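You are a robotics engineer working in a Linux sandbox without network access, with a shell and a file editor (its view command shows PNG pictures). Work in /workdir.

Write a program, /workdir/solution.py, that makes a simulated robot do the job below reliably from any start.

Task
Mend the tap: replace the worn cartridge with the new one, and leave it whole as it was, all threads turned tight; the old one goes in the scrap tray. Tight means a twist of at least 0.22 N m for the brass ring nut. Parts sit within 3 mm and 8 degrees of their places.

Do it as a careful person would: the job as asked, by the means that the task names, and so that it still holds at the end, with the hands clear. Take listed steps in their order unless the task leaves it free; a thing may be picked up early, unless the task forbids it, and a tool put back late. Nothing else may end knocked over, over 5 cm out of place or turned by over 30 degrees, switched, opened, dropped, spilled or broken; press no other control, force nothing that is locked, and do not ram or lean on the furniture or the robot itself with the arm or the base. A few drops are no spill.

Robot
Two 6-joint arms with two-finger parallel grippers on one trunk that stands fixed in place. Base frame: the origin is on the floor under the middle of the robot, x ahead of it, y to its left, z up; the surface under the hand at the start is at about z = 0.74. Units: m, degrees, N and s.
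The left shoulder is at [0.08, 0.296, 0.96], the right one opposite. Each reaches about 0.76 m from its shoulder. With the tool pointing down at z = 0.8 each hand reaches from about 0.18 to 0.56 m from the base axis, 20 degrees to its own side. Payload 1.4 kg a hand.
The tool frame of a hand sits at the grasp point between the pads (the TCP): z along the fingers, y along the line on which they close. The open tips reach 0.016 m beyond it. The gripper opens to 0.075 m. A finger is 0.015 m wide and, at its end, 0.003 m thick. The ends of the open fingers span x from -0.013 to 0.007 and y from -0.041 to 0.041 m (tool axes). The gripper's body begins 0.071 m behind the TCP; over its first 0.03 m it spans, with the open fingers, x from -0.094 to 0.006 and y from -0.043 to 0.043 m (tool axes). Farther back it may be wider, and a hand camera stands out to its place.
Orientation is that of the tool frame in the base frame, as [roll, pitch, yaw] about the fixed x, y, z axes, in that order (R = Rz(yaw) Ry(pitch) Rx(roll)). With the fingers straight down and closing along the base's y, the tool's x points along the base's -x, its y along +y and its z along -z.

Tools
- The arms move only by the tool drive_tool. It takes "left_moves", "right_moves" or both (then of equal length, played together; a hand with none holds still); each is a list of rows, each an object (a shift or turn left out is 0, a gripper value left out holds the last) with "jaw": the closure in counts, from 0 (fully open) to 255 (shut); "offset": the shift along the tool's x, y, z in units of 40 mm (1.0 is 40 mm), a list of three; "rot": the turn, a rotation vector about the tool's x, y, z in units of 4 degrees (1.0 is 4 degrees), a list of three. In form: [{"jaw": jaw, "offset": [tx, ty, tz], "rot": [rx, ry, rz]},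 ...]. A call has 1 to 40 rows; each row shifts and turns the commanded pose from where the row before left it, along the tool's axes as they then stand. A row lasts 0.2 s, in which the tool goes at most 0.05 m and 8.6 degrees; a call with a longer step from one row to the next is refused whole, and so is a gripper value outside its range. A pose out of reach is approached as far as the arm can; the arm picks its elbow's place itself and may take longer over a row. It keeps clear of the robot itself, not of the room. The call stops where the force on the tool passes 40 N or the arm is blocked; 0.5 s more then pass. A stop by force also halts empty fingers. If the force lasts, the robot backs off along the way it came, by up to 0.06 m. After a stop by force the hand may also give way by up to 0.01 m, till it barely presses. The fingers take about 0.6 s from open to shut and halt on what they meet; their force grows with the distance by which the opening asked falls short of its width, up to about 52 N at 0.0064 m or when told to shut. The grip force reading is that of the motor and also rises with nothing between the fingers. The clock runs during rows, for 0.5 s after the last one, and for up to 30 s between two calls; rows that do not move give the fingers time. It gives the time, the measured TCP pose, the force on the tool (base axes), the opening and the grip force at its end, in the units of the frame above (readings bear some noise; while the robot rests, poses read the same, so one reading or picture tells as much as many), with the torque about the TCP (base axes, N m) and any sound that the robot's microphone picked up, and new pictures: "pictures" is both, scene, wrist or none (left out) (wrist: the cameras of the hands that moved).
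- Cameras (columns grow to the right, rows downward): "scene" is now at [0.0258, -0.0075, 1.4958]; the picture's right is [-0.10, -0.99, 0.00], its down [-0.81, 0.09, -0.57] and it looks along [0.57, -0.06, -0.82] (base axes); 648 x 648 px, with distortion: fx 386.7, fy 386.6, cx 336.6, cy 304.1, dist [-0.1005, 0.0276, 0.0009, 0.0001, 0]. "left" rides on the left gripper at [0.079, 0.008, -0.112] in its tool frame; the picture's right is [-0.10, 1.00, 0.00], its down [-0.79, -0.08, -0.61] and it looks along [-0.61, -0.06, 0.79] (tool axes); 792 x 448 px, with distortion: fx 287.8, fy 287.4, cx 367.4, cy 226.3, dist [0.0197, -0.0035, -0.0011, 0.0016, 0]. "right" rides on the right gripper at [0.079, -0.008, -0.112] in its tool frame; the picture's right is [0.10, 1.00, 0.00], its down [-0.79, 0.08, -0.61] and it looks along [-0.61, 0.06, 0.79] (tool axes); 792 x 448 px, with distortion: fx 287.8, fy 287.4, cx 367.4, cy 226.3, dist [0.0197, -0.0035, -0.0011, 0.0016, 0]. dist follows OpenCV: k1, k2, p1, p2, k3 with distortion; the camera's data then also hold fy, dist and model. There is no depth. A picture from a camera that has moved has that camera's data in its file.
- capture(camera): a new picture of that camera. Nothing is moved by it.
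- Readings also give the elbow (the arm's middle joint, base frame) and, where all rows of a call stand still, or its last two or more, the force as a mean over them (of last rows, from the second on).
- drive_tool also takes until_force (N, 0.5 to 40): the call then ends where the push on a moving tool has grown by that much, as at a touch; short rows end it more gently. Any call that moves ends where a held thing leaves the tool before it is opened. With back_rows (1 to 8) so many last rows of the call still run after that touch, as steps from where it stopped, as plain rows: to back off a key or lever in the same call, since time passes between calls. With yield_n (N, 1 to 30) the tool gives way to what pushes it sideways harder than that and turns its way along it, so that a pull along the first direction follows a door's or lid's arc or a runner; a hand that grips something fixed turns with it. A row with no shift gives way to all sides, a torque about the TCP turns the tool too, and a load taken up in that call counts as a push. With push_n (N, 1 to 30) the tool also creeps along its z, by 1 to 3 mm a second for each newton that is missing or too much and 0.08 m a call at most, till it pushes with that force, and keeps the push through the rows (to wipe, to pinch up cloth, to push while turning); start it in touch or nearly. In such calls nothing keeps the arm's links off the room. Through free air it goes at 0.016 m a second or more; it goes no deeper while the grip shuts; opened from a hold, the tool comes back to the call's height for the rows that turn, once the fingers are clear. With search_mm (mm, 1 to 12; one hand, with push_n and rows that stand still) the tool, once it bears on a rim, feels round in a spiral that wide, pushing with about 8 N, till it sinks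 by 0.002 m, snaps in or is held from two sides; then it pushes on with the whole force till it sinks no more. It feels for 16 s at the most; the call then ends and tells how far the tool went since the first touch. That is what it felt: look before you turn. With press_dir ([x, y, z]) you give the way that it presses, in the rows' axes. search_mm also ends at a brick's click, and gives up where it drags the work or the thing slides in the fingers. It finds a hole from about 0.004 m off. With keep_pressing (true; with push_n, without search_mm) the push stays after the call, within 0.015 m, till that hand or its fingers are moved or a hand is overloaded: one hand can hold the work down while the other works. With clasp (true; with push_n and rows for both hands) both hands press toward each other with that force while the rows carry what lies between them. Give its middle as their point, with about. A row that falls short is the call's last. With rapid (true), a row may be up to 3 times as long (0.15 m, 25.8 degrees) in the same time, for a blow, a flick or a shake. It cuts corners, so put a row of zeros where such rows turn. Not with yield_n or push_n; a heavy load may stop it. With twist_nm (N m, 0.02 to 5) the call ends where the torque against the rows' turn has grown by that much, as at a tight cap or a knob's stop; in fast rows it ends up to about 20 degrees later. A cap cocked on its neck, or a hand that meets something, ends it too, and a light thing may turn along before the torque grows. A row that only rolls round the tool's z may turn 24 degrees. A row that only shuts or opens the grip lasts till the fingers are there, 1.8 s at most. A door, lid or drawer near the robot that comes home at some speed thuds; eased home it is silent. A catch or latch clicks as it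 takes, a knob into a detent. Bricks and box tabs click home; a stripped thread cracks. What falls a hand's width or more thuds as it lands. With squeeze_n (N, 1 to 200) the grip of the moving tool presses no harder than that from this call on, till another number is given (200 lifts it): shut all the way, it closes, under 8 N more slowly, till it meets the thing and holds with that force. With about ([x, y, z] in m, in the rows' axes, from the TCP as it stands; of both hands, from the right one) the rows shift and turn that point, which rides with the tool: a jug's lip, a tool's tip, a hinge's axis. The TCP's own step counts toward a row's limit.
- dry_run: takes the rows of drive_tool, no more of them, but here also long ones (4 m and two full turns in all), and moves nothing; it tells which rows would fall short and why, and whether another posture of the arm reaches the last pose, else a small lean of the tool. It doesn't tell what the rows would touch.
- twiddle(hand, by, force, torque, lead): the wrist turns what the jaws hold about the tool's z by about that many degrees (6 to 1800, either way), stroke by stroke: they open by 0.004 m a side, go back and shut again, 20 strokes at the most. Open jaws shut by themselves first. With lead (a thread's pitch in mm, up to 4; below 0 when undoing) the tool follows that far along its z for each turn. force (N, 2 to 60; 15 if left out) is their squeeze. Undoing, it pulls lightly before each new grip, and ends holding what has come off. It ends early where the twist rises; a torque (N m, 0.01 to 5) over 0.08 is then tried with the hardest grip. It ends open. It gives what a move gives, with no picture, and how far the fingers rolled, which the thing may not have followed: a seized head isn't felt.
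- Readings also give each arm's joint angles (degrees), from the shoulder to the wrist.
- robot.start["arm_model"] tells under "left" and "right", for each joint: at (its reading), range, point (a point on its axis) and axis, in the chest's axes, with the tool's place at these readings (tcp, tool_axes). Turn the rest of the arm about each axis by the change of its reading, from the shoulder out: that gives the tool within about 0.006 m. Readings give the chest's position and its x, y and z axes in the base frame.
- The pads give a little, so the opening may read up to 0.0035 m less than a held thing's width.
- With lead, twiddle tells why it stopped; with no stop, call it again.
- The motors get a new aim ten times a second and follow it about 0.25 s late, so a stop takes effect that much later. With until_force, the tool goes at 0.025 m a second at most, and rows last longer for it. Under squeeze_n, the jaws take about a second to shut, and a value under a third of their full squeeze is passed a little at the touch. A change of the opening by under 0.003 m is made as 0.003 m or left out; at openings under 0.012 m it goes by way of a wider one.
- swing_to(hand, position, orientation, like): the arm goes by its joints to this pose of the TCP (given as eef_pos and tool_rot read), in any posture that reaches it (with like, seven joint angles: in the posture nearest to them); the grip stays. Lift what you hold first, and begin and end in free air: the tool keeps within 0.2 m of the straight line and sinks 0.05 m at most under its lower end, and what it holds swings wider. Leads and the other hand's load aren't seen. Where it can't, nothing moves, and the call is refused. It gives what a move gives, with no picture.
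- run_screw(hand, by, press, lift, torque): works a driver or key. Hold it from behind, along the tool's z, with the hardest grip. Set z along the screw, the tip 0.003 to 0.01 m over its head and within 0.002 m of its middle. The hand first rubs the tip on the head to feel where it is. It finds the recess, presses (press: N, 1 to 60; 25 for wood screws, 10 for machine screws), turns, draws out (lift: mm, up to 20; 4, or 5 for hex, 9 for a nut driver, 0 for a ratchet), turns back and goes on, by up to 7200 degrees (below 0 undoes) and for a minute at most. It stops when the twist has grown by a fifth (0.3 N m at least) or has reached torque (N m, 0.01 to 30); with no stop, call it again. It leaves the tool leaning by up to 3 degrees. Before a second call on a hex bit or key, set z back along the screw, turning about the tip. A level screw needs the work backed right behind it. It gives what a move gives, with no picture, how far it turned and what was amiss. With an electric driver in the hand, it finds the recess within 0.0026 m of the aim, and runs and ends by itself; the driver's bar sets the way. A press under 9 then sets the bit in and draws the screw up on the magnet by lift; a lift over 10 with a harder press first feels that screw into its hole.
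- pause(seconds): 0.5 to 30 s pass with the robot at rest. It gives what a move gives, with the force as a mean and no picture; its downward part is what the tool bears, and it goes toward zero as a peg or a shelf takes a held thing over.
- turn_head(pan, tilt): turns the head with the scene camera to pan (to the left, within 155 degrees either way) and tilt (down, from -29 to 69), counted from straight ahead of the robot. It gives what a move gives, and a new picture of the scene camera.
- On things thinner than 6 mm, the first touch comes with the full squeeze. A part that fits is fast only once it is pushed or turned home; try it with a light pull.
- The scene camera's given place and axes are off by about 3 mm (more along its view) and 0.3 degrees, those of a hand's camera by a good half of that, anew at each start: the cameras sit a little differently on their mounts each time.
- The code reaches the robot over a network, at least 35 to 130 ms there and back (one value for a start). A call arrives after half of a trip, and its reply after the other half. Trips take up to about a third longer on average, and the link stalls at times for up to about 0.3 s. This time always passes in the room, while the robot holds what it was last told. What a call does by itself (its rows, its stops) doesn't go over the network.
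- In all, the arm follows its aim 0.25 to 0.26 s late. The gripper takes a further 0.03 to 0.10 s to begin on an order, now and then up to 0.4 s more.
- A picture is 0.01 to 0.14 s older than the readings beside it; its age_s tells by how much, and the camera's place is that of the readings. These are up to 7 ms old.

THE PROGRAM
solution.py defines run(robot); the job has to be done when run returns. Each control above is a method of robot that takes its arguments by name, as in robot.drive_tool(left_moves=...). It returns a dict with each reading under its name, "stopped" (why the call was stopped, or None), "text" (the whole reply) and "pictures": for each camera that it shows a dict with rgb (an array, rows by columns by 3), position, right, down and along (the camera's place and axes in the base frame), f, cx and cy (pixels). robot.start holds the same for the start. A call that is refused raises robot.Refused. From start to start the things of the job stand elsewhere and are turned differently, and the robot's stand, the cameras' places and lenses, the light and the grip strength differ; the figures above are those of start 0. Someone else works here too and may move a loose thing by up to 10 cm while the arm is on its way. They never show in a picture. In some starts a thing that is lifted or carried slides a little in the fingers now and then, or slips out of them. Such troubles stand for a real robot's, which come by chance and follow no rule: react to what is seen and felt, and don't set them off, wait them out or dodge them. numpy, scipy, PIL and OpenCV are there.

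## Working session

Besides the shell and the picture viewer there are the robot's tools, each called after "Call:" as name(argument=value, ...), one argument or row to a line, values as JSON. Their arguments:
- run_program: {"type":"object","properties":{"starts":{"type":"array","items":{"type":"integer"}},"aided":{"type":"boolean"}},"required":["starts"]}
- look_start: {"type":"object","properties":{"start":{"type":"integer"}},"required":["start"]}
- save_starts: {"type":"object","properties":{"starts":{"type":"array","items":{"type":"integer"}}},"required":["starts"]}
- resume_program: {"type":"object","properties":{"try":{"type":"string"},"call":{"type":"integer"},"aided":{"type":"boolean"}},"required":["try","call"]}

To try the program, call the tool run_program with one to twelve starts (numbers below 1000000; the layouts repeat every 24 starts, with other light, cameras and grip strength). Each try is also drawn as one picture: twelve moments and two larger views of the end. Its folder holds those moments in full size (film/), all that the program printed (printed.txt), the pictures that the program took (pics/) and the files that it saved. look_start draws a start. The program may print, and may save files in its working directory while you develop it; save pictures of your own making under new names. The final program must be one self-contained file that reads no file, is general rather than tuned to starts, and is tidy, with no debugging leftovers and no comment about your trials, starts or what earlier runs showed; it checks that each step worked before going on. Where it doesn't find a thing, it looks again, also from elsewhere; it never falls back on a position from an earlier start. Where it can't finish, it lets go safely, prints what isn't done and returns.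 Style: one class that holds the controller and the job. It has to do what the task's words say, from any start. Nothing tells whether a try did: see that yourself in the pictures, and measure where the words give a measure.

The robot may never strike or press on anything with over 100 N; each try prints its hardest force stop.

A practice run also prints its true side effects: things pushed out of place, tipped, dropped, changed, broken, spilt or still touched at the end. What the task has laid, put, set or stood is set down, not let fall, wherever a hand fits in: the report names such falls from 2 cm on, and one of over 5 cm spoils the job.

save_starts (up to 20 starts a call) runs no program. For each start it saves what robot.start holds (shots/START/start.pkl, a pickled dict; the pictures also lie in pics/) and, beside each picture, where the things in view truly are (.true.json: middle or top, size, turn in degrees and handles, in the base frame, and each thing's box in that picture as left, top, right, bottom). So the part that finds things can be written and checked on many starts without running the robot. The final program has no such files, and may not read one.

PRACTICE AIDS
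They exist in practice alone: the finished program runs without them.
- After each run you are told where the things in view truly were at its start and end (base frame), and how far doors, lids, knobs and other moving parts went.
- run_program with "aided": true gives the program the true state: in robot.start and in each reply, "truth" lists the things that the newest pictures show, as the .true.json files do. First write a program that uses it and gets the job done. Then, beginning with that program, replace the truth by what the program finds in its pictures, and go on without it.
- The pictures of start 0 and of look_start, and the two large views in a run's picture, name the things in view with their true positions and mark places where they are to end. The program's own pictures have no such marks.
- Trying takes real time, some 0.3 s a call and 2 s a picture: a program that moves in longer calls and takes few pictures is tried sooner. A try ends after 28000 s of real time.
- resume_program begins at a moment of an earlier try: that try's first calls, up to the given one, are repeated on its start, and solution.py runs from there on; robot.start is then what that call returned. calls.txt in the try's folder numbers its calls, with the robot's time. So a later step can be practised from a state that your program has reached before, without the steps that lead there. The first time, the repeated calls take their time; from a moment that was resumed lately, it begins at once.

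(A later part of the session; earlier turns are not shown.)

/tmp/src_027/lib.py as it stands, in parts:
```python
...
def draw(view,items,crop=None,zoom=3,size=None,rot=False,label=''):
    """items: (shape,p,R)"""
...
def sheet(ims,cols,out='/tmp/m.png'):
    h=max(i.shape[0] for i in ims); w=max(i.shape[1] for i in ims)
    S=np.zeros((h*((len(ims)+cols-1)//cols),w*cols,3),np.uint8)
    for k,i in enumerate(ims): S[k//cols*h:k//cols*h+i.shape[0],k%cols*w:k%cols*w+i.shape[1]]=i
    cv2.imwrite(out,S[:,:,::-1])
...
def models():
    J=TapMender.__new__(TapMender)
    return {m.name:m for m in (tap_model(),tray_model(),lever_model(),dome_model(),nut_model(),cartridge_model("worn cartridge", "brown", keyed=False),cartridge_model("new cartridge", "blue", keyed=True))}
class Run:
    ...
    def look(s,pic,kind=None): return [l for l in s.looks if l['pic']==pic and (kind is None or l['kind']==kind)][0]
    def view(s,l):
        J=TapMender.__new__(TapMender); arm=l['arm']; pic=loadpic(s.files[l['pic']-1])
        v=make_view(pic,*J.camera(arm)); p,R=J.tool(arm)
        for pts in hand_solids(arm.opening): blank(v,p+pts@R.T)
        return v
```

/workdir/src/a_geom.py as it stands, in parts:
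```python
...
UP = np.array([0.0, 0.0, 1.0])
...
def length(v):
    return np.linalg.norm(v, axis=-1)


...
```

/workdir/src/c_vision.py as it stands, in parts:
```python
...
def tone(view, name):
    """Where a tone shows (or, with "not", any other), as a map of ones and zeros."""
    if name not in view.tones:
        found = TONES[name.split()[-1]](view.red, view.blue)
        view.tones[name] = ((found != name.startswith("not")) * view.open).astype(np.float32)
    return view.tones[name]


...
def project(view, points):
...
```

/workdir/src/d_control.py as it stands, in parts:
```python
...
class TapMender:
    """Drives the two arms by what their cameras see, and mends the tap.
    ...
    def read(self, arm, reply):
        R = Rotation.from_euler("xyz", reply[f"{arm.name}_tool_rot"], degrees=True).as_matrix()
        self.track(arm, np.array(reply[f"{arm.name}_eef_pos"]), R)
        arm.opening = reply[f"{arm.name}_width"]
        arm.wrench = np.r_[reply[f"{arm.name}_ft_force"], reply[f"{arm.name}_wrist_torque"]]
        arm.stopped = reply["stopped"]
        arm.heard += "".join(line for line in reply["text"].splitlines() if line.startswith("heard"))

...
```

```bash
cd /workdir; cat src/lib.py; cat /tmp/t9.py; cat /tmp/t7.py; cat src/pv; sed -n 344,347p runs/033_start17/log.txt | cut -c1-150;  sed -n 320,323p runs/033_start5/log.txt | cut -c1-150; sed -n 440,443p runs/033_start5/log.txt | cut -c1-150; sed -n 358,361p runs/033_start22/log.txt | cut -c1-150
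```

```text
import pickle, json, glob, time, os
for f in ('a_geom','b_shapes','c_vision'): exec(open(f'/workdir/src/{f}.py').read())
np.set_printoptions(precision=2,suppress=True,linewidth=200)
def loadpic(f):
    d=json.load(open(f+'.json')); d['rgb']=cv2.imread(f+'.png')[:,:,::-1].copy(); return d
def draw(view,items,crop=None,zoom=3,size=None,rot=False,label=''):
    """items: (shape,p,R)"""
    im=view.rgb.astype(np.uint8).copy(); H,W=im.shape[:2]
    edge=cv2.morphologyEx(view.open,cv2.MORPH_GRADIENT,np.ones((2,2),np.uint8))>0
    im[edge]=(im[edge]*0.5+np.array([128,0,128])*0.9).astype(np.uint8)
    if crop is None: x0,y0,x1,y1=0,0,W,H
    else:
        c,h=crop; x0,y0=int(c[0]-h),int(c[1]-h); x1,y1=x0+2*int(h),y0+2*int(h)
    if size: zoom=size/(x1-x0)
    M=np.array([[zoom,0,-(x0-0.5)*zoom-0.5],[0,zoom,-(y0-0.5)*zoom-0.5]])
    im=cv2.warpAffine(im,M,(int(round((x1-x0)*zoom)),int(round((y1-y0)*zoom))),flags=cv2.INTER_CUBIC)
    f=lambda u: tuple(np.rint((M[:,:2]@u+M[:,2])*16).astype(int))
    for shape,p,R in items:
        for pc in outline(view,shape,p,R):
            off,ok=find_edges(view,pc,2)
            for u,n,o,k in zip(pc.pixels,pc.normals,off,ok):
                cv2.circle(im,f(u),20,(0,255,255) if k and abs(o)<1.2 else (255,60,60),-1,cv2.LINE_AA,4)
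    if rot: im=im[::-1,::-1].copy()
    if label: cv2.putText(im,label,(3,12),0,0.42,(255,255,0),1)
    return im
def sheet(ims,cols,out='/tmp/m.png'):
    h=max(i.shape[0] for i in ims); w=max(i.shape[1] for i in ims)
    S=np.zeros((h*((len(ims)+cols-1)//cols),w*cols,3),np.uint8)
    for k,i in enumerate(ims): S[k//cols*h:k//cols*h+i.shape[0],k%cols*w:k%cols*w+i.shape[1]]=i
    cv2.imwrite(out,S[:,:,::-1])
def tr(o,name):
    L=[t for t in o['truth'] if name in t['name'] and ('centre' in t or 'top' in t)]
    return (np.array(L[0].get('centre',L[0].get('top'))),L[0]['yaw']) if L else None
exec(''.join(open(f'/workdir/src/{f}.py').read() for f in ('d_control','e_look','f_job')))
TN={'lever':'tap lever','dome':'chrome dome','ring nut':'brass ring nut','worn cartridge':'worn cartridge','new cartridge':'new cartridge','scrap tray':'scrap tray','tap':'chrome dome'}
def truth_of(T,name):
    L=[t for t in T if t['name']==TN.get(name) and 'centre' in t]
    if not L: return None
    t=L[0]; p=np.array(t['centre']); yaw=t['yaw']; p[2]=t['foot_top_z'][0]
    if name=='lever': p=p-spin(Z,yaw)@[0.0325,0,0]
    if 'cartridge' in name: yaw-=90; p=p-spin(Z,yaw)@[0.001,0,0]
    return p,yaw,t.get('tilt')
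def models():
    J=TapMender.__new__(TapMender)
    return {m.name:m for m in (tap_model(),tray_model(),lever_model(),dome_model(),nut_model(),cartridge_model("worn cartridge", "brown", keyed=False),cartridge_model("new cartridge", "blue", keyed=True))}
class Run:
    def __init__(s,d):
        s.d=glob.glob('/workdir/runs/'+d)[0]; s.looks,s.moves=pickle.load(open(s.d+'/looks.pkl','rb'))
        s.files=sorted((f[:-4] for f in glob.glob(s.d+'/pics/*.png') if not os.path.basename(f).startswith('000')),key=lambda f:int(os.path.basename(f).split('_')[0]))
    def look(s,pic,kind=None): return [l for l in s.looks if l['pic']==pic and (kind is None or l['kind']==kind)][0]
    def view(s,l):
        J=TapMender.__new__(TapMender); arm=l['arm']; pic=loadpic(s.files[l['pic']-1])
        v=make_view(pic,*J.camera(arm)); p,R=J.tool(arm)
        for pts in hand_solids(arm.opening): blank(v,p+pts@R.T)
        return v
exec(open('/workdir/src/lib.py').read())
import sys
ims=[]; M=models(); J=TapMender.__new__(TapMender)
for spec in sys.argv[1:]:
    d,k=spec.split(':'); k=int(k); r=Run(d)
    l=r.look(k); v=r.view(l); arm=l['arm']; it=M[(l['item'] or arm.part).name]
    if l['item']: p,R=l['item'].p,spin(Z,l['item'].yaw)
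    else: p,R=J.held_pose(arm)
    res=fit(v,it.shape,p,R,np.diag([.003,.003,.003,.5,.5,3])**2,reaches=reaches_for(8)); p,R=nudged(p,R,res.x)
    off=0.025 if it.name=='lever' else 0
    c=project(v,p+it.waist*UP+off*R[:,0]); h=int(max(60,(3.4 if off else 1.6)*it.radius*v.focal[0]/length(p+it.waist*UP-v.p)))
    ims.append(draw(v,[(it.shape,p,R)],crop=(c,h),size=480,label=f'{spec} {res.hits} {res.share:.2f}'))
sheet(ims,3)
exec(open('/workdir/src/lib.py').read())
import sys
ims=[]; M=models()
for spec in sys.argv[2:]:
    d,k,*nm=spec.split(':'); k=int(k); r=Run(d if "_" in d else d+"*")
    l=r.look(k); v=r.view(l); it=M[nm[0]] if nm else l['item'] or l['arm'].part
    t=truth_of(l['truth'],it.name) if sys.argv[1]=='t' else None
    if t: p,R=t[0]+l['off'],spin(Z,t[1])
    elif l['item']: p,R=it.p,spin(Z,it.yaw)
    else: p,R=TapMender.held_pose(TapMender.__new__(TapMender),l['arm'])
    c=project(v,p+it.waist*UP); h=int(max(60,1.6*it.radius*v.focal[0]/length(p+it.waist*UP-v.p)))
    ims.append(draw(v,[(M[it.name].shape,p,R)],crop=(c,h),size=420,label=f'{spec} {it.name}'))
sheet(ims,3)
#!/usr/bin/env python3
# pv scale cols run:pic ...   (pic index as in log, or fNN for film)
import sys,glob,os,cv2,numpy as np
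sc=float(sys.argv[1]); cols=int(sys.argv[2]); ims=[]
for s in sys.argv[3:]:
    d,ks=s.split(':'); d=glob.glob('/workdir/runs/'+d)[0]
    files=sorted((f for f in glob.glob(d+'/pics/*.png') if not os.path.basename(f).startswith('000')),key=lambda f:int(os.path.basename(f).split('_')[0]))
    for k in ks.split(','):
        f=sorted(glob.glob(d+'/film/*.png'))[int(k[1:])] if k[0]=='f' else files[int(k)-1]
        im=cv2.imread(f)
        if 'left' in os.path.basename(f) or 'right' in os.path.basename(f): im=im[::-1,::-1].copy()
        im=cv2.resize(im,None,fx=sc,fy=sc,interpolation=cv2.INTER_AREA if sc<1 else cv2.INTER_CUBIC)
        cv2.putText(im,os.path.basename(d)+':'+k,(3,12),0,0.42,(0,255,255),1); ims.append(im)
h=max(i.shape[0] for i in ims); w=max(i.shape[1] for i in ims)
S=np.zeros((h*((len(ims)+cols-1)//cols),w*cols,3),np.uint8)
for k,i in enumerate(ims): S[k//cols*h:k//cols*h+i.shape[0],k%cols*w:k%cols*w+i.shape[1]]=i
cv2.imwrite('/tmp/m.png',S)
  release(left,tap) #392 t585.1 l p[3.1 0.3 95.5] h-15 tl5.2,-0.3 w70.3 F[-1.2 -0.5 0.1] Tz-0.05 lead[0. -0. 0. -0. -0. 1.]
  sight_tap(left) pic 72 True [(95, 0.73)] x [0. 1.1 0.4 0.3 -0. 0.1] p [3. -0.3 95.3]
  height_over_seat(ring nut) inf [(95, 0.73), (22, 0.34)] #393 t585.1 l p[3. -0.3 95.3] h-15 tl5.2,-0.5 w70.3 F[-1.2 -0.5 0.1] Tz-0.05 lead[0. 0. -0. 
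  > take_off(ring nut) #393 t585.1
  release(left,tap) #364 t538.8 l p[2.2 1.1 95.3] h-37 tl5.2,-0.4 w70.1 F[-2.4 0.6 -0.6] Tz0.01 lead[0. 0. -0. -0.1 -0.2 0.4]
  sight_tap(left) pic 69 True [(89, 0.82)] x [0.5 2. 0.6 0.2 -0. 0.1] p [2.3 -0.6 94.7]
  height_over_seat(ring nut) inf [(89, 0.82), (22, 0.34)] #365 t538.8 l p[2.3 -0.6 94.7] h-37 tl5.3,-0.6 w70.1 F[-2.4 0.6 -0.6] Tz0.01 lead[0. -0.2 0.
  > take_off(ring nut) #365 t538.8
  release(left,tap) #495 t804.2 l p[3.6 -0.3 97.1] h-41 tl5.9,-0.2 w70.3 F[3. -0.3 0.5] Tz0.00 lead[-0. -0. 0. 0.2 -0.1 0.4]
  sight_tap(left) pic 89 True [(90, 0.87)] x [0.3 1.2 0.6 0.1 0. 0.1] p [3.9 -1.3 96.7]
  height_over_seat(ring nut) inf [(90, 0.87), (19, 0.29)] #496 t804.2 l p[3.9 -1.3 96.7] h-41 tl6.0,-0.3 w70.3 F[3. -0.3 0.5] Tz0.00 lead[-0. -0.1 0.2
  > take_off(ring nut) #496 t804.2
  release(left,tap) #423 t594.0 l p[3.1 0.7 93.5] h-9 tl4.5,-0.1 w70.3 F[-0.2 0.2 -0.3] Tz0.01 lead[-0. 0.1 -0.2 0.1 -0.1 0.4]
  sight_tap(left) pic 75 True [(92, 0.69)] x [0.6 1.4 0.3 0.3 -0.1 0.2] p [2.6 -0.3 93.1]
  height_over_seat(ring nut) inf [(92, 0.69), (21, 0.32)] #424 t594.0 l p[2.6 -0.3 93.1] h-9 tl4.5,-0.4 w70.3 F[-0.2 0.2 -0.3] Tz0.01 lead[0. 0.2 -0.3
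  > take_off(ring nut) #424 t594.0
```

```bash
cd /workdir; cat > /tmp/t19.py <<'E'
exec(open('/workdir/src/lib.py').read())
import sys
ims=[]; M=models(); J=TapMender.__new__(TapMender)
for spec in sys.argv[1:]:
    d,k=spec.split(':'); k=int(k); r=Run(d)
    l=r.look(k); v=r.view(l); it=M['ring nut']; p=l['tap'].p+it.seat*UP; R=np.eye(3)
    c=project(v,p+it.waist*UP); h=int(max(60,1.7*it.radius*v.focal[0]/length(p+it.waist*UP-v.p)))
    ims.append(draw(v,[(it.shape,p,R)],crop=(c,h),size=400,label=f'{spec}',rot=True))
    v.rgb=v.rgb*(0.3+0.7*tone(v,'brass')[...,None])
    ims.append(draw(v,[],crop=(c,h),size=400,label=f'{spec}',rot=True))
sheet(ims,4)
E
python3 /tmp/t19.py 033_start17:72 033_start5:69 033_start5:89 033_start22:75
```

```text
(no output)
```

View /tmp/m.png

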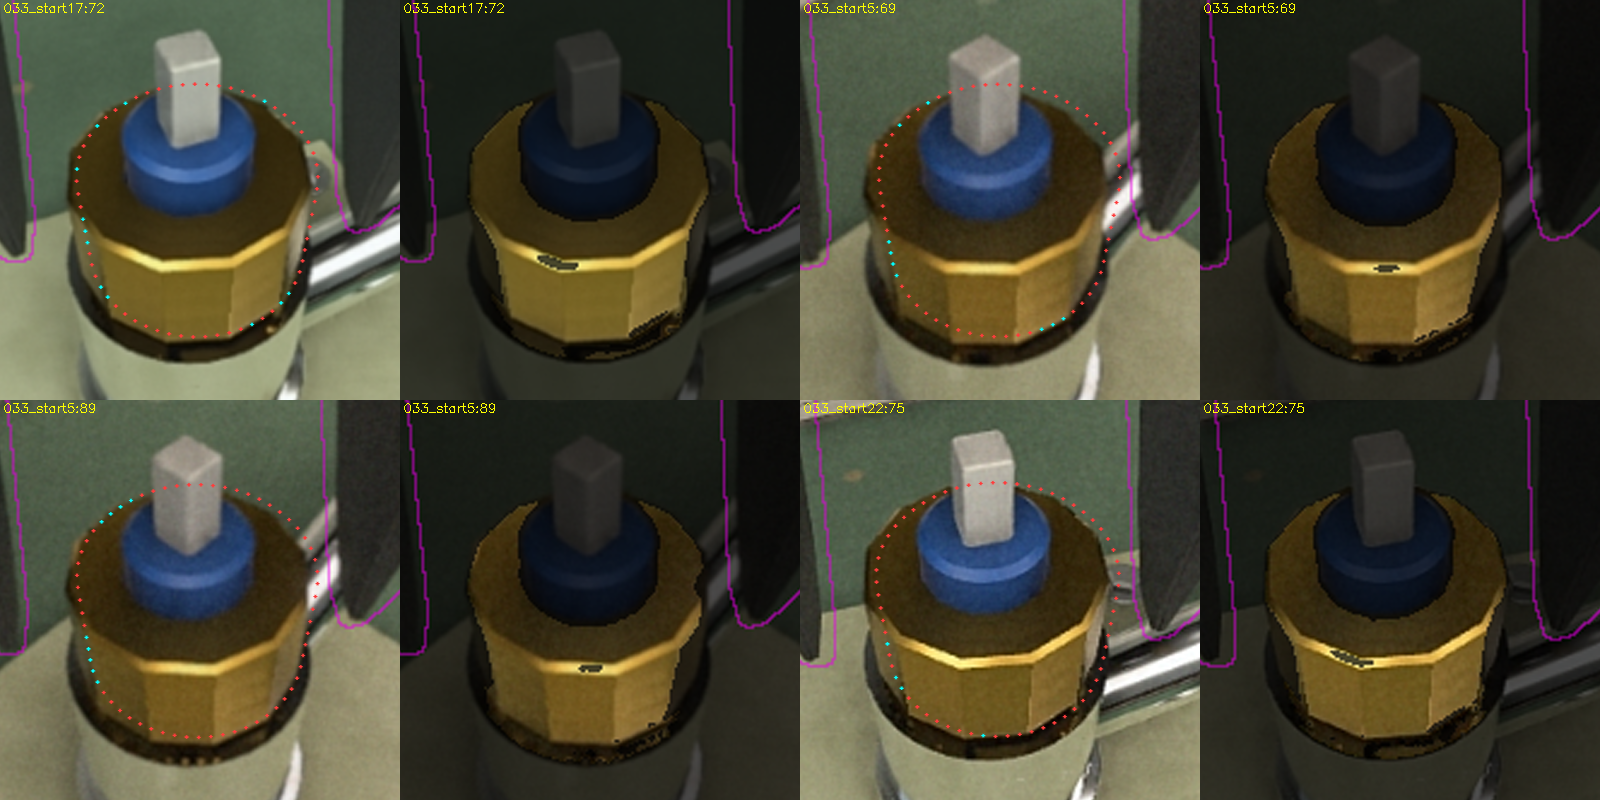

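```bash
cd /workdir; c() { sed -n "$2p" runs/$1/log.txt | sed 's/ lead\[.*//; s/ off \[.*//' | cut -c1-170; echo; }; c 033_start22 258,283; c 033_start22 414,446; c 033_start22 606,662
```

```text
  rise(left,0.168) #296 t387.9 l p[1.7 -0.4 164.4] h4 tl6.1,-0.9 w58.3 F[-5.7 1.1 -3.2] Tz-0.04
> put_on(ring nut) #296 t387.9
  > pick(left,ring nut) #296 t387.9
    travel(left,0.07) #297 t391.5 l p[-151.9 6.9 98.9] h-10 tl6.2,-0.3 w70.3 F[-0.9 0.4 2.1] Tz0.02
    > find(left,ring nut) #297 t391.5
      sight_tap(left) pic 57 True [(46, 0.64)] x [-1.7 -0.3 -1. -0.2 0.2 0.2] p [-150.5 7.3 99.5]
      sight_thing(ring nut,0.13,left) pic 57 True [(41, 0.87)] [-154.7 10.9 0.] -0 ERR [0.3 0.9 0.] yaw 0.0 tilt 0.0/0
    settle(left,0.0025) False #303 t395.9 l p[-151.7 12.1 53.8] h-10 tl5.2,0.2 w70.3 F[-0.8 -0.6 1.2] Tz-0.01
    sight_thing(ring nut,0,left) pic 58 False [(4, 0.09)]
    rise(left,0.095) #305 t397.2 l p[-153.6 12.3 94.2] h-10 tl4.7,0.1 w70.3 F[-1.6 0.8 -2.4] Tz-0.03
PRINT Setback while fitting the ring nut: the ring nut is no longer where it was
> recover() #305 t397.2
  rise(left,0.168) #307 t399.6 l p[-154.9 12.4 168.4] h-10 tl4.6,0.1 w70.3 F[0.7 -0.1 -2.] Tz-0.04
  rise(right,0.168) #308 t400.4 r p[-509.3 -808.8 261.5] h-91 tl8.8,-1.9 w58.0 F[-0.4 -1.5 0.7] Tz0.00
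> put_on(ring nut) #308 t400.4
  > pick(left,ring nut) #308 t400.4
    travel(left,0.07) #309 t402.0 l p[-149.9 10.5 95.6] h-10 tl5.1,-0.3 w70.3 F[0.8 -1.2 1.2] Tz0.04
    > find(left,ring nut) #309 t402.0
      sight_tap(left) pic 59 True [(40, 0.56)] x [-0.9 0.3 -0.6 -0.1 0.1 0.1] p [-149.5 10.5 96.3]
      sight_thing(ring nut,0.13,left) pic 59 True [(31, 0.84)] [-108.1 44.3 0.] -4 ERR [-0.1 0.3 0.] yaw 0.0 tilt 0.0/0
    travel(left,0.07) #311 t404.2 l p[-109.4 42.3 91.8] h-20 tl9.6,0.0 w70.3 F[-4.1 -0.4 -0.5] Tz0.02
    > find(left,ring nut) #311 t404.2
      sight_tap(left) pic 60 True [(38, 0.66)] x [-0.2 0.3 0. 0.1 -0. -0.] p [-109.6 42. 91.7]
      sight_thing(ring nut,0.13,left) pic 60 True [(39, 0.81)] [-108. 45.3 0.] -1 ERR [-0. 1.3 0.] yaw 0.0 tilt 0.0/0
    settle(left,0.0025) True #313 t405.6 l p[-105.3 46. 53.] h-20 tl10.2,0.1 w70.3 F[0.2 -0.9 1.8] Tz0.03
    sight_thing(ring nut,0,left) pic 61 True [(47, 0.84)] [-108.3 45.9 0.] -2 ERR [-0.3 1.9 0.] yaw 0.0 tilt 0.0/0

> recover() #490 t717.9
  rise(left,0.168) #492 t720.3 l p[-152.6 9.4 167.4] h-10 tl4.2,0.2 w69.5 F[0.2 -0.2 -2.6] Tz-0.05
  rise(right,0.168) #493 t721.1 r p[-509.4 -808.2 262.2] h-91 tl8.9,-1.8 w58.0 F[-0.1 0.1 0.1] Tz0.01
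> put_on(ring nut) #493 t721.1
  > pick(left,ring nut) #493 t721.1
    travel(left,0.07) #494 t722.8 l p[-153. 9. 92.9] h-10 tl5.1,-0.1 w69.5 F[0. -0.2 1.4] Tz0.04
    > find(left,ring nut) #494 t722.8
      sight_tap(left) pic 84 True [(41, 0.59)] x [-1.5 0. -1. -0.2 0.2 0.2] p [-152. 9.3 93.3]
      sight_thing(ring nut,0.13,left) pic 84 True [(38, 0.81)] [-155.3 9.7 0.] 0 ERR [-0.3 0.7 0.] yaw 0.0 tilt 0.0/0
    settle(left,0.0025) True #496 t724.1 l p[-153.4 9.1 53.4] h-10 tl5.1,-0.2 w69.5 F[-2. -0.3 2.3] Tz0.02
    sight_thing(ring nut,0,left) pic 85 True [(50, 0.91)] [-155.9 10. 0.] -10 ERR [-0.9 1. 0.] yaw 0.0 tilt 0.0/0
    settle(left,0.0015) False #502 t728.2 l p[-151.9 10. 21.2] h-10 tl5.3,0.1 w69.5 F[3.6 -1.8 -1.7] Tz-0.03
    sight_thing(ring nut,0,left) pic 86 True [(62, 0.97)] [-155.7 10.3 0.] -8 ERR [-0.7 1.3 0.] yaw 0.0 tilt 0.0/0
    settle(left) True #504 t729.1 l p[-154.7 10.6 20.5] h-10 tl5.0,0.1 w69.5 F[4.2 -1.5 -1.6] Tz-0.02
    grasp(left,ring nut) #505 t730.8 l p[-154.9 10.4 20.3] h-10 tl5.0,-0.2 w46.5 F[2.5 -1.3 0.8] Tz0.05
    !! 506 ['stopped in row 5 (left hand): the held thing left the tool; the commanded pose is now the measured one']
PRINT Setback while fitting the ring nut: the ring nut slipped out of the fingers
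> recover() #506 t732.2
  rise(left,0.168) #508 t734.9 l p[-160.3 11.8 169.1] h-10 tl4.0,-0.3 w58.0 F[-0.7 0.6 -2.9] Tz0.00
  rise(right,0.168) #509 t735.7 r p[-509.4 -808.2 262.2] h-91 tl8.9,-1.8 w58.0 F[-0.2 0.3 0.] Tz0.02
  > find(left,ring nut) #509 t735.7
    sight_thing(ring nut,0.13,left) pic 87 True [(30, 0.83)] [-161.6 11.2 0.] -2 ERR [0.4 -0.8 0.] yaw 0.0 tilt 0.0/0
> put_on(ring nut) #510 t735.7
  > pick(left,ring nut) #510 t735.7
    travel(left,0.07) #511 t737.7 l p[-156.3 12.4 95.4] h-10 tl5.2,0.1 w70.0 F[2.2 0.6 0.7] Tz-0.01
    > find(left,ring nut) #511 t737.7
      sight_tap(left) pic 88 True [(47, 0.66)] x [-1.8 0.1 -1. -0.1 0.2 0.1] p [-155.3 11.9 95.9]
      sight_thing(ring nut,0.13,left) pic 88 True [(39, 0.83)] [-161.7 11.9 0.] -2 ERR [0.3 -0.1 0.] yaw 0.0 tilt 0.0/0
    settle(left,0.0025) True #513 t739.0 l p[-162. 10.4 51.5] h-10 tl5.1,-0.2 w70.0 F[-2.2 -0.6 1.6] Tz-0.02
    sight_thing(ring nut,0,left) pic 89 True [(52, 0.95)] [-161.4 11.7 0.] -9 ERR [0.6 -0.3 0.] yaw 0.0 tilt 0.0/0
    settle(left,0.0015) True #517 t741.8 l p[-160.1 10.3 19.7] h-10 tl4.9,-0.2 w70.0 F[-2.3 -0.4 -0.8] Tz0.00
    sight_thing(ring nut,0,left) pic 90 True [(63, 0.98)] [-161.8 12.3 0.] -9 ERR [0.2 0.3 0.] yaw 0.0 tilt 0.0/0
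    settle(left) True #520 t743.5 l p[-160.3 12.1 20.1] h-10 tl5.1,-0.3 w70.0 F[2. -0.5 -2.9] Tz0.04

      settle(left,0.0007) False #726 t1038.9 l p[-2. -0.3 154.8] h-89 tl5.0,-0.3 w41.0 F[-6.6 1.4 -2.2] Tz0.02
      sight_held(left) pic 119 True [(42, 0.72)] hold [1.5 2.1 22.2] x [2.1 -0.9 -3.2 0.2 -0. -1.4] ERR [2.1 0.7 -4.3] yaw -0.2 tilt 0.2/0
      sight_tap(left) pic 119 True [(98, 0.82)] x [0.6 0.5 0.2 0.1 -0.1 -0.] p [-3.3 -0.6 154.9]
       held at [-1.3 -1.1 132.6] ERR [1.7 0.4 -4.4] yaw -0.2 tilt 0.3/0
      settle(left,0.0007) False #731 t1042.3 l p[-0.7 0.5 156.4] h-88 tl5.2,0.1 w41.0 F[10.7 -1.4 1.] Tz-0.03
      sight_held(left) pic 120 True [(49, 0.84)] hold [1.6 1.9 22.1] x [2. -0.8 -3.1 0. 0. -1.2] ERR [2.1 -0.5 -2.6] yaw -0.5 tilt 0.5/0
      sight_tap(left) pic 120 True [(102, 0.83)] x [-0.3 -1. 0.8 -0.2 0. 0.] p [-2.1 1. 156.]
       held at [-0.1 0.6 133.9] ERR [2.4 0.2 -3.1] yaw -0.5 tilt 0.3/0
    sink(left) False #736 t1045.5 l p[-2.8 0.3 147.5] h-88 tl4.9,-0.1 w41.0 F[-7.7 2.3 -0.1] Tz-0.04
    wiggle() #737 t1050.9 l p[-3.8 -0.1 147.] h-89 tl5.1,-0.2 w41.0 F[-5. 1.6 2.1] Tz-0.06
    sink(left) False #739 t1052.5 l p[-2.6 1.2 146.8] h-89 tl4.6,-0.3 w41.0 F[-1.3 -0.4 5.9] Tz0.06
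    wiggle() #740 t1057.8 l p[-4.7 0.1 146.8] h-89 tl5.2,-0.6 w41.0 F[-9.8 1.4 1.6] Tz-0.07
    sink(left) False #742 t1059.5 l p[-3.7 1. 147.2] h-88 tl4.8,-0.3 w41.0 F[2. 0. 6.5] Tz0.04
    > align() #743 t1060.4
      settle(left,0.0007) False #747 t1063.5 l p[-1.4 0.5 155.] h-89 tl4.8,-0.1 w41.0 F[0.5 1. -2.7] Tz0.00
      sight_held(left) pic 121 True [(45, 0.78)] hold [1.5 2.1 21.8] x [2.1 -0.8 -2.8 -0.1 0.1 -1.4] ERR [2.6 0.5 -2.4] yaw -0.4 tilt 0.1/0
      sight_tap(left) pic 121 True [(102, 0.84)] x [0.7 0.2 0.6 -0. -0.1 -0.1] p [-2.9 0.1 155.]
       held at [-0.9 -0.2 133.2] ERR [2.1 0.3 -2.8] yaw -0.3 tilt 0.2/0
      settle(left,0.0007) False #752 t1066.8 l p[-2.4 -0.8 154.8] h-89 tl5.0,0.0 w41.0 F[7.2 -1.7 0.2] Tz-0.06
      sight_held(left) pic 122 True [(41, 0.71)] hold [1.3 2.1 22.6] x [2.1 -1.2 -3.5 0. -0. -1.4] ERR [2.4 -0.2 -3.6] yaw -0.1 tilt 0.2/0
      sight_tap(left) pic 122 True [(100, 0.83)] x [0.4 -0.3 0.6 0. -0.1 -0.1] p [-3.9 -0.7 154.5]
       held at [-1.8 -1.4 132.] ERR [2.2 0.1 -4.] yaw -0.0 tilt 0.1/0
      settle(left,0.0007) False #757 t1070.0 l p[-0.9 0.9 158.5] h-89 tl4.9,0.1 w41.0 F[-6.8 1.1 -1.6] Tz0.02
      sight_held(left) pic 123 True [(43, 0.75)] hold [1.6 1.8 22.] x [1.8 -0.8 -2.9 -0. 0. -1.1] ERR [0.6 0.2 -4.4] yaw 0.4 tilt 0.2/1
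      sight_tap(left) pic 123 True [(99, 0.81)] x [-1. -0.1 -0.7 -0. 0.2 -0.1] p [-1.7 0.9 159.3]
       held at [0.2 0.7 137.2] ERR [1.2 0.2 -3.8] yaw 0.4 tilt 0.3/1
      settle(left,0.0007) False #762 t1073.3 l p[-4.4 0.9 156.4] h-89 tl4.6,-0.5 w41.0 F[-9.5 2.5 -3.8] Tz0.00
      sight_held(left) pic 124 True [(36, 0.63)] hold [2.3 1.4 21.] x [1.4 -0. -2. -0. 0.1 -0.8] ERR [1.6 1.9 -2.3] yaw 0.3 tilt 0.5/0
      sight_tap(left) pic 124 True [(103, 0.87)] x [0.1 1.1 -0.5 0.2 0. 0.1] p [-5.7 0.2 157.2]
       held at [-4.5 0.7 136.1] ERR [1.5 1.2 -1.9] yaw 0.2 tilt 0.4/0
PRINT Setback while fitting the lever: this grip doesn't bring the lever over the tap
> recover() #763 t1073.3
  rise(left,0.168) #764 t1074.2 l p[-4.8 0.3 165.7] h-89 tl4.8,-0.6 w41.0 F[-9.3 1.6 -4.1] Tz-0.06
  > park(left,left) #764 t1074.2
    travel(left) #765 t1079.0 l p[-123.9 161.1 100.3] h20 tl5.7,-0.0 w41.0 F[0.2 -0.5 0.6] Tz-0.06
    sight_held(left) pic 125 True [(42, 0.76)] hold [2.8 1.5 18.7] x [-1.1 1.2 0.2 0. -0. -1.3] ERR [-1.1 2.1 0.4] yaw -0.0 tilt 0.8/1
    is_bare(left) True #766 t1079.0 l p[-123.4 161.4 100.3] h20 tl5.6,0.1 w41.0 F[0.2 -0.5 0.6] Tz-0.06
    > set_down(left,19.2) #766 t1079.0
      settle(left,0.002) False #769 t1082.2 l p[-125.8 156.3 27.9] h20 tl4.2,-0.6 w40.8 F[-2.3 -3.6 12.4] Tz0.05
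      sink(left) False #771 t1083.8 l p[-125.4 156.5 27.4] h20 tl3.8,-0.6 w40.8 F[-1.6 -4.5 15.3] Tz-0.05
      release(left,table) #773 t1085.5 l p[-122.9 160.7 14.1] h21 tl4.3,-0.4 w64.5 F[-0.9 -1.8 2.4] Tz-0.02
      rise(left,0.095) #774 t1087.1 l p[-129.7 159.2 82.7] h21 tl3.1,-0.1 w64.8 F[-0.6 -0.1 -2.9] Tz0.01
  rise(right,0.168) #775 t1087.9 r p[-509.4 -808.3 262.1] h-91 tl8.9,-1.8 w58.0 F[0.1 -0.2 -0.2] Tz-0.02
> put_on(lever) #775 t1087.9
  > pick(left,lever) #775 t1087.9
    travel(left,0.065) #776 t1089.5 l p[-126.8 159.4 94.] h20 tl4.9,1.0 w64.8 F[-1.7 0.4 0.6] Tz0.06
    > find(left,lever) #776 t1089.5
      sight_thing(lever,0.13,left) pic 126 True [(51, 0.84), (16, 0.32), (2, 0.05)] [-118.9 157.3 0.] 9 ERR [-0.8 2.4 0.] yaw -0.4 tilt 0.0/0
    settle(left,0.0025) True #779 t1091.8 l p[-118.7 156.9 57.2] h10 tl5.1,0.2 w64.8 F[4.3 2. -1.5] Tz-0.02
    sight_thing(lever,0,left) pic 127 True [(62, 0.87)] [-117.8 157.5 0.] 9 ERR [0.3 2.5 0.] yaw -0.0 tilt 0.0/0
    settle(left,0.0015) True #781 t1093.1 l p[-116.5 157.2 20.5] h10 tl5.0,0.1 w64.8 F[-0.9 -0.8 1.8] Tz0.04
    sight_thing(lever,0,left) pic 128 True [(74, 0.96)] [-119.6 157.7 0.] 9 ERR [-1.5 2.8 0.] yaw -0.1 tilt 0.0/0
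    settle(left) True #784 t1094.8 l p[-118.9 158. 19.6] h10 tl4.9,-0.0 w64.8 F[5.4 1.8 -2.] Tz-0.02
    grasp(left,lever) #785 t1096.0 l p[-120.4 157.3 18.6] h10 tl4.7,-0.1 w41.0 F[0.3 -0.6 -0.3] Tz-0.03
    rise(left,0.095) #786 t1097.6 l p[-125. 155.9 91.2] h10 tl3.7,-0.3 w41.0 F[-2.9 -1.7 -3.3] Tz0.02
    sight_held(left) pic 129 True [(48, 0.91)] hold [-0.3 1.4 18.2] x [0.7 1.6 0.4 -0.1 -0.1 -0.7] ERR [-0.4 2.3 2.2] yaw 0.2 tilt 0.9/1
  > offer(lever,0.122) #787 t1097.6
```

```bash
cd /workdir; c() { sed -n "$2p" runs/$1/log.txt | sed 's/ lead\[.*//; s/ off \[.*//' | cut -c1-170; echo; }; c 033_start17 154,185; n=$(grep -n PRINT runs/033_start9/log.txt | head -1 | cut -d: -f1); c 033_start9 $((n-42)),$((n+3))
```

```text
    travel(right) #164 t261.9 r p[-93.2 -91.6 143.7] h50 tl35.0,0.6 w74.9 F[-5.9 -7.8 -0.6] Tz0.01
    sight_tap(right) pic 33 True [(69, 0.62), (68, 0.61)] x [0.1 0.4 0.3 -0.1 -0. -0.] p [-81.8 -95.8 126.9]
  > pick(right,worn cartridge) #165 t261.9
    travel(right,0.058) #166 t265.3 r p[-228.4 -256.5 117.2] h61 tl5.4,0.3 w58.1 F[-1.2 -1.4 1.1] Tz-0.05
    > find(right,worn cartridge) #166 t265.3
      sight_thing(worn cartridge,0.13,right) pic 34 True [(27, 0.82)] [-234.8 -250.8 0.] -6 ERR [-2.3 3.1 0.] yaw 0.0 tilt 0.0/0
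    settle(right,0.0025) True #168 t266.6 r p[-234.7 -251.1 89.4] h70 tl4.3,-0.0 w58.1 F[1.3 0.1 1.9] Tz-0.06
    sight_thing(worn cartridge,0,right) pic 35 True [(32, 0.84)] [-235.1 -250. 0.] -11 ERR [-2.6 3.8 0.] yaw 0.0 tilt 0.0/0
    settle(right,0.0015) True #173 t270.6 r p[-233.4 -248.6 39.7] h70 tl5.2,0.1 w58.1 F[0.9 -0.4 0.9] Tz-0.03
    sight_thing(worn cartridge,0,right) pic 36 True [(46, 0.87)] [-234.8 -250.6 0.] -9 ERR [-2.3 3.3 0.] yaw 0.0 tilt 0.0/0
    settle(right) True #175 t271.7 r p[-235.3 -249.3 40.3] h70 tl5.0,0.1 w58.1 F[2.5 1. -1.3] Tz-0.02
    grasp(right,worn cartridge) #176 t273.1 r p[-235.5 -249.3 40.3] h70 tl5.0,0.1 w33.7 F[2.3 2. 0.1] Tz-0.05
    !! 177 ['stopped in row 5 (right hand): the held thing left the tool; the commanded pose is now the measured one']
PRINT Setback while scrapping the worn cartridge: the worn cartridge slipped out of the fingers
> recover() #177 t275.0
  rise(left,0.168) #178 t275.9 l p[-464.1 325.3 256.] h97 tl11.7,-2.3 w58.4 F[-0.1 -0.6 -0.5] Tz0.00
  rise(right,0.168) #180 t278.6 r p[-237.9 -253.3 167.7] h71 tl4.6,0.3 w58.1 F[-1.4 -3.4 -3.3] Tz0.01
  > find(right,worn cartridge) #180 t278.6
    sight_thing(worn cartridge,0.13,right) pic 37 True [(25, 0.96)] [-236.1 -251.8 0.] -0 ERR [-2.5 5.1 0.] yaw 0.0 tilt 0.0/0
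> scrap(worn cartridge) #181 t278.6
  > pick(right,worn cartridge) #181 t278.6
    travel(right,0.058) #182 t281.0 r p[-234.9 -248.8 116.5] h70 tl5.2,-0.1 w58.1 F[-0.6 -0.7 2.7] Tz0.04
    > find(right,worn cartridge) #182 t281.0
      sight_thing(worn cartridge,0.13,right) pic 38 True [(28, 0.82)] [-236.1 -253.1 0.] -0 ERR [-2.5 3.9 0.] yaw 0.0 tilt 0.0/0
    settle(right,0.0025) True #184 t282.2 r p[-235.8 -252.7 90.3] h70 tl4.8,0.0 w58.1 F[-0.7 -0.8 0.8] Tz-0.02
    sight_thing(worn cartridge,0,right) pic 39 True [(36, 0.9)] [-236.9 -252.8 0.] 1 ERR [-3.3 4.1 0.] yaw 0.0 tilt 0.0/0
    settle(right,0.0015) True #188 t285.6 r p[-237. -252. 40.1] h70 tl4.8,-0.1 w58.1 F[1.8 3.4 -2.3] Tz0.04
    sight_thing(worn cartridge,0,right) pic 40 True [(48, 0.87)] [-236.6 -253. 0.] 2 ERR [-3. 3.9 0.] yaw 0.0 tilt 0.0/0
    settle(right) True #189 t285.6 r p[-236. -251.5 39.8] h70 tl4.9,-0.2 w58.1 F[1.8 3.4 -2.3] Tz0.04
    grasp(right,worn cartridge) #190 t287.0 r p[-236.7 -252.2 39.9] h70 tl4.8,-0.1 w33.7 F[-0.4 0. 0.2] Tz0.04
    rise(right,0.115) #191 t288.6 r p[-236.8 -253.2 113.9] h70 tl4.8,-0.1 w33.7 F[-0.9 -2.9 -2.] Tz0.04
    sight_held(right) pic 41 True [(35, 0.88)] hold [4.9 1. 39.5] x [-1.2 -0.4 0.2 0.1 0. -0.2] ERR [-1.4 4.3 0.4] yaw 0.0 tilt 0.2/0

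  > set_down(right,125,tray) #155 t241.7
    settle(right,0.002) False #158 t246.4 r p[-168. -111.4 52.] h-0 tl4.1,-0.2 w34.0 F[-1.7 -1.6 -2.3] Tz-0.07
    sink(right) False #161 t248.7 r p[-167.7 -110.9 50.8] h-0 tl3.8,-0.4 w34.0 F[-4.9 -2.7 7.4] Tz-0.14
    release(right,tray) #163 t250.4 r p[-161. -109.5 50.6] h-0 tl5.4,-0.3 w58.0 F[0.1 -0.8 -0.8] Tz-0.05
    rise(right,0.115) #164 t251.8 r p[-157.3 -109.2 115.1] h0 tl6.8,-0.3 w58.0 F[-0.8 -0.5 -2.6] Tz-0.06
> put_on(new cartridge) #164 t251.8
  > pick(right,new cartridge) #164 t251.8
    travel(right,0.058) #165 t257.1 r p[-46.6 -172. 115.8] h-129 tl4.8,-0.9 w58.0 F[-4.7 1.5 -1.1] Tz0.00
    > find(right,new cartridge) #165 t257.1
      sight_tap(right) pic 31 False [(0, 0.0)] x [0. 0. 0. 0. 0. 0.] p [-45.9 -172.9 116.]
      sight_thing(new cartridge,0.13,right) pic 31 True [(42, 0.91)] [-47.3 -176.7 0.] 0 ERR [0.3 -3.6 0.] yaw 59.0 tilt 0.0/0
    settle(right,0.0025) True #167 t258.2 r p[-47.7 -178.7 91.4] h-130 tl4.9,0.0 w58.0 F[1.8 0.3 1.] Tz0.03
    sight_thing(new cartridge,0,right) pic 32 True [(44, 0.73)] [-46.7 -176.7 0.] 0 ERR [0.9 -3.5 0.] yaw 59.0 tilt 0.0/0
    settle(right,0.0015) False #173 t262.6 r p[-46.9 -179.3 42.4] h-130 tl5.0,0.2 w58.0 F[-3.7 0.9 1.2] Tz0.02
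    sight_thing(new cartridge,0,right) pic 33 True [(54, 0.68)] [-46.6 -175.1 0.] 0 ERR [1. -2. 0.] yaw 59.0 tilt 0.0/0
    settle(right) True #178 t265.7 r p[-48.1 -175.7 39.9] h-130 tl5.1,-0.2 w58.0 F[-3.8 1.5 0.2] Tz-0.03
    grasp(right,new cartridge) #179 t266.9 r p[-47. -175.9 40.2] h-130 tl5.0,-0.1 w36.3 F[-4. 0.6 0.5] Tz0.04
    rise(right,0.115) #180 t268.5 r p[-50.1 -174.7 113.7] h-130 tl5.1,-0.6 w36.3 F[-0.3 -0.3 -1.] Tz-0.04
    sight_held(right) pic 34 False [(38, 0.54)] hold [2.7 -1.6 42.5] x [-2.5 -0.4 -2.4 -0. -0.2 -1.7] ERR [0.1 -3.4 -1.2] yaw 57.4 tilt 0.4/0
  > offer(new cartridge,0.073) #181 t268.5
    travel(right,None) #182 t273.8 r p[-2. 6.5 149.3] h7 tl5.1,-0.5 w36.3 F[-10.4 -1.9 -1.6] Tz-0.04
    sight_held(right) pic 35 False [(38, 0.53)] hold [3.4 -1.3 41.5] x [1.4 -1.2 -1.5 0.4 0. -5.6] ERR [-0.5 0.8 -2.3] yaw 54.0 tilt 0.2/1
    sight_tap(right) pic 35 True [(95, 0.89)] x [-0.6 0.2 -0.1 -0. 0.1 0.2] p [-1.9 6.3 149.4]
     held at [-1.2 4.6 107.8] ERR [-0. 0.6 -2.2] yaw 53.9 tilt 0.3/1
    settle(right,0.002) False #188 t277.8 r p[-1.5 1. 132.4] h11 tl4.7,-0.6 w36.3 F[7.1 -0.1 -0.4] Tz0.06
    > align() #188 t277.8
      settle(right,0.0007) False #192 t280.9 r p[-0.1 1.2 130.8] h11 tl5.1,-0.7 w36.3 F[5.4 1.5 -0.1] Tz0.02
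      sight_held(right) pic 36 False [(36, 0.51)] hold [3.3 -1.4 41.6] x [1.5 -1.1 -1.6 0.4 -0.2 -4.2] ERR [0.6 0.5 -1.8] yaw 55.3 tilt 0.4/0
      sight_tap(right) pic 36 True [(90, 0.82)] x [0.2 -0.5 0.6 -0.1 -0. -0.1] p [-0.4 1.6 130.4]
       held at [0.3 -0.1 88.6] ERR [0.4 0.9 -2.4] yaw 55.4 tilt 0.3/0
      settle(right,0.0007) False #197 t284.1 r p[-0. 3.1 133.5] h9 tl5.1,-0.5 w36.3 F[1.8 1.2 -0.8] Tz-0.01
      sight_held(right) pic 37 False [(35, 0.49)] hold [3.2 -1.5 41.7] x [1.6 -1.3 -1.6 0.2 -0. -1.9] ERR [-0.4 0.2 -1.8] yaw 57.4 tilt 0.4/0
      sight_tap(right) pic 37 True [(89, 0.83)] x [-0.4 -0.4 0.3 -0.1 0. -0.] p [-0.1 3.2 133.8]
       held at [0.7 1.5 91.9] ERR [-0.1 0.5 -2.1] yaw 57.4 tilt 0.3/0
      settle(right,0.0007) False #202 t287.6 r p[-0.4 2. 133.6] h7 tl4.9,-0.2 w36.3 F[4.4 -0.6 -0.6] Tz0.01
      sight_held(right) pic 38 False [(34, 0.49)] hold [3.1 -1.5 42.] x [1.7 -1.4 -1.9 0.1 -0.1 -1.] ERR [0.6 1.5 -2.3] yaw 58.9 tilt 0.2/0
      sight_tap(right) pic 38 True [(90, 0.83)] x [0.5 0.4 0.3 0. -0.1 0.] p [-0.7 1.8 133.5]
       held at [-0. 0.1 91.4] ERR [0.2 1.1 -2.6] yaw 58.8 tilt 0.2/0
      settle(right,0.0007) False #207 t290.7 r p[1.4 1.6 134.] h6 tl5.4,-0.1 w36.3 F[0.4 0.4 1.7] Tz0.00
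      sight_held(right) pic 39 False [(32, 0.46)] hold [3.1 -1.5 42.] x [1.7 -1.4 -1.9 -0. -0. -0.4] ERR [0.8 1. -3.8] yaw 59.2 tilt 0.5/1
      sight_tap(right) pic 39 True [(90, 0.85)] x [-0.5 -0. -0.8 -0. 0.1 -0.] p [1.8 1.5 135.]
       held at [2.9 0. 92.8] ERR [1.1 1. -3.2] yaw 59.3 tilt 0.5/1
PRINT Setback while fitting the new cartridge: the new cartridge can't be seen in the fingers
> recover() #208 t290.7
  rise(left,0.168) #209 t291.6 l p[-486.1 810.2 264.9] h95 tl10.9,-0.4 w75.0 F[-0.5 -0.4 -0.4] Tz0.00
  rise(right,0.168) #210 t292.6 r p[1. 1.5 171.1] h6 tl5.6,-0.1 w36.3 F[-10.4 -2.2 -3.7] Tz0.01
```

```bash
cd /workdir; grep -l "left the tool" runs/*/log.txt; for f in $(grep -l "left the tool" runs/02*/log.txt); do echo $f; grep -B7 -A6 "left the tool" $f | sed 's/ lead\[.*//; s/ off \[.*//' | cut -c1-170; done; ls runs | wc -l; ls runs | tail -40 | tr '\n' ' '; sed -n 175,179p runs/033_start17/calls.txt | cut -c1-300
```

```text
runs/015_start4/log.txt
runs/027_start13/log.txt
runs/033_start17/log.txt
runs/033_start22/log.txt
runs/027_start13/log.txt
    settle(left,0.0015) True #200 t306.7 l p[-14.3 -273.2 39.1] h-140 tl5.1,0.0 w58.4 F[-0.8 0.6 -0.8] Tz0.08
    sight_thing(new cartridge,0,left) pic 39 True [(72, 0.78)] [-14.9 -273.6 0.] 13 ERR [-0.9 -3.4 0.] yaw -0.9 tilt 0.0/0
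    settle(left) True #205 t310.1 l p[-16.7 -274.5 38.3] h-140 tl5.0,-0.2 w58.4 F[2.7 -1.1 -0.1] Tz0.01
    grasp(left,new cartridge) #206 t311.8 l p[-16.8 -274.4 38.2] h-140 tl5.0,-0.3 w33.3 F[3.8 -2.3 -0.3] Tz0.00
    rise(left,0.113) #207 t313.3 l p[-20. -272.5 108.6] h-140 tl5.3,-0.9 w33.3 F[0.4 -0.2 -2.2] Tz-0.03
    sight_held(left) pic 40 True [(61, 0.76)] hold [7.4 0.3 36.7] x [1.8 1.2 1. 0.1 -0.9 -0.4] ERR [-0.9 -2.5 1.5] yaw -0.3 tilt 0.4/0
  > offer(new cartridge,0.073) #208 t313.3
    !! 209 ['heard: thud', 'stopped in row 5 (left hand): the held thing left the tool; the commanded pose is now the measured one']
PRINT Setback while fitting the new cartridge: the new cartridge slipped out of the fingers
> recover() #209 t315.5
  rise(left,0.17) #210 t316.7 l p[4.6 -237.3 190.4] h-120 tl3.8,9.4 w57.7 F[-2.7 1.6 -1.] Tz0.01
  rise(right,0.17) #211 t317.5 r p[-478.9 -914.5 260.5] h-97 tl9.9,-1.4 w57.5 F[0.5 -0.1 -1.] Tz-0.02
  > find(left,new cartridge) #211 t317.5
    sight_thing(new cartridge,0.13,left) pic 41 True [(36, 0.8)] [-6.6 -242.6 0.] -120 ERR [-0.7 -2.2 0.] yaw -146.0 tilt 0.0/0
77
021_start14 021_start15 021_start16 021_start17 021_start18 021_start19 021_start20 021_start21 021_start22 021_start23 022_start4 023_start4 024_start4 025_start13 025_start4 025_start6 025_start9 026_start6 027_start13 027_start17 027_start2 027_start5 027_start7 027_start9 028_start0 029_start0 030_start15 030_start17 030_start2 030_start5 030_start7 030_start9 031_start15 032_start15 033_start17 033_start2 033_start22 033_start5 033_start7 033_start9 175 271.7 s drive_tool
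176 273.1 s drive_tool
177 275.0 s drive_tool
178 275.9 s drive_tool
179 277.1 s drive_tool
```

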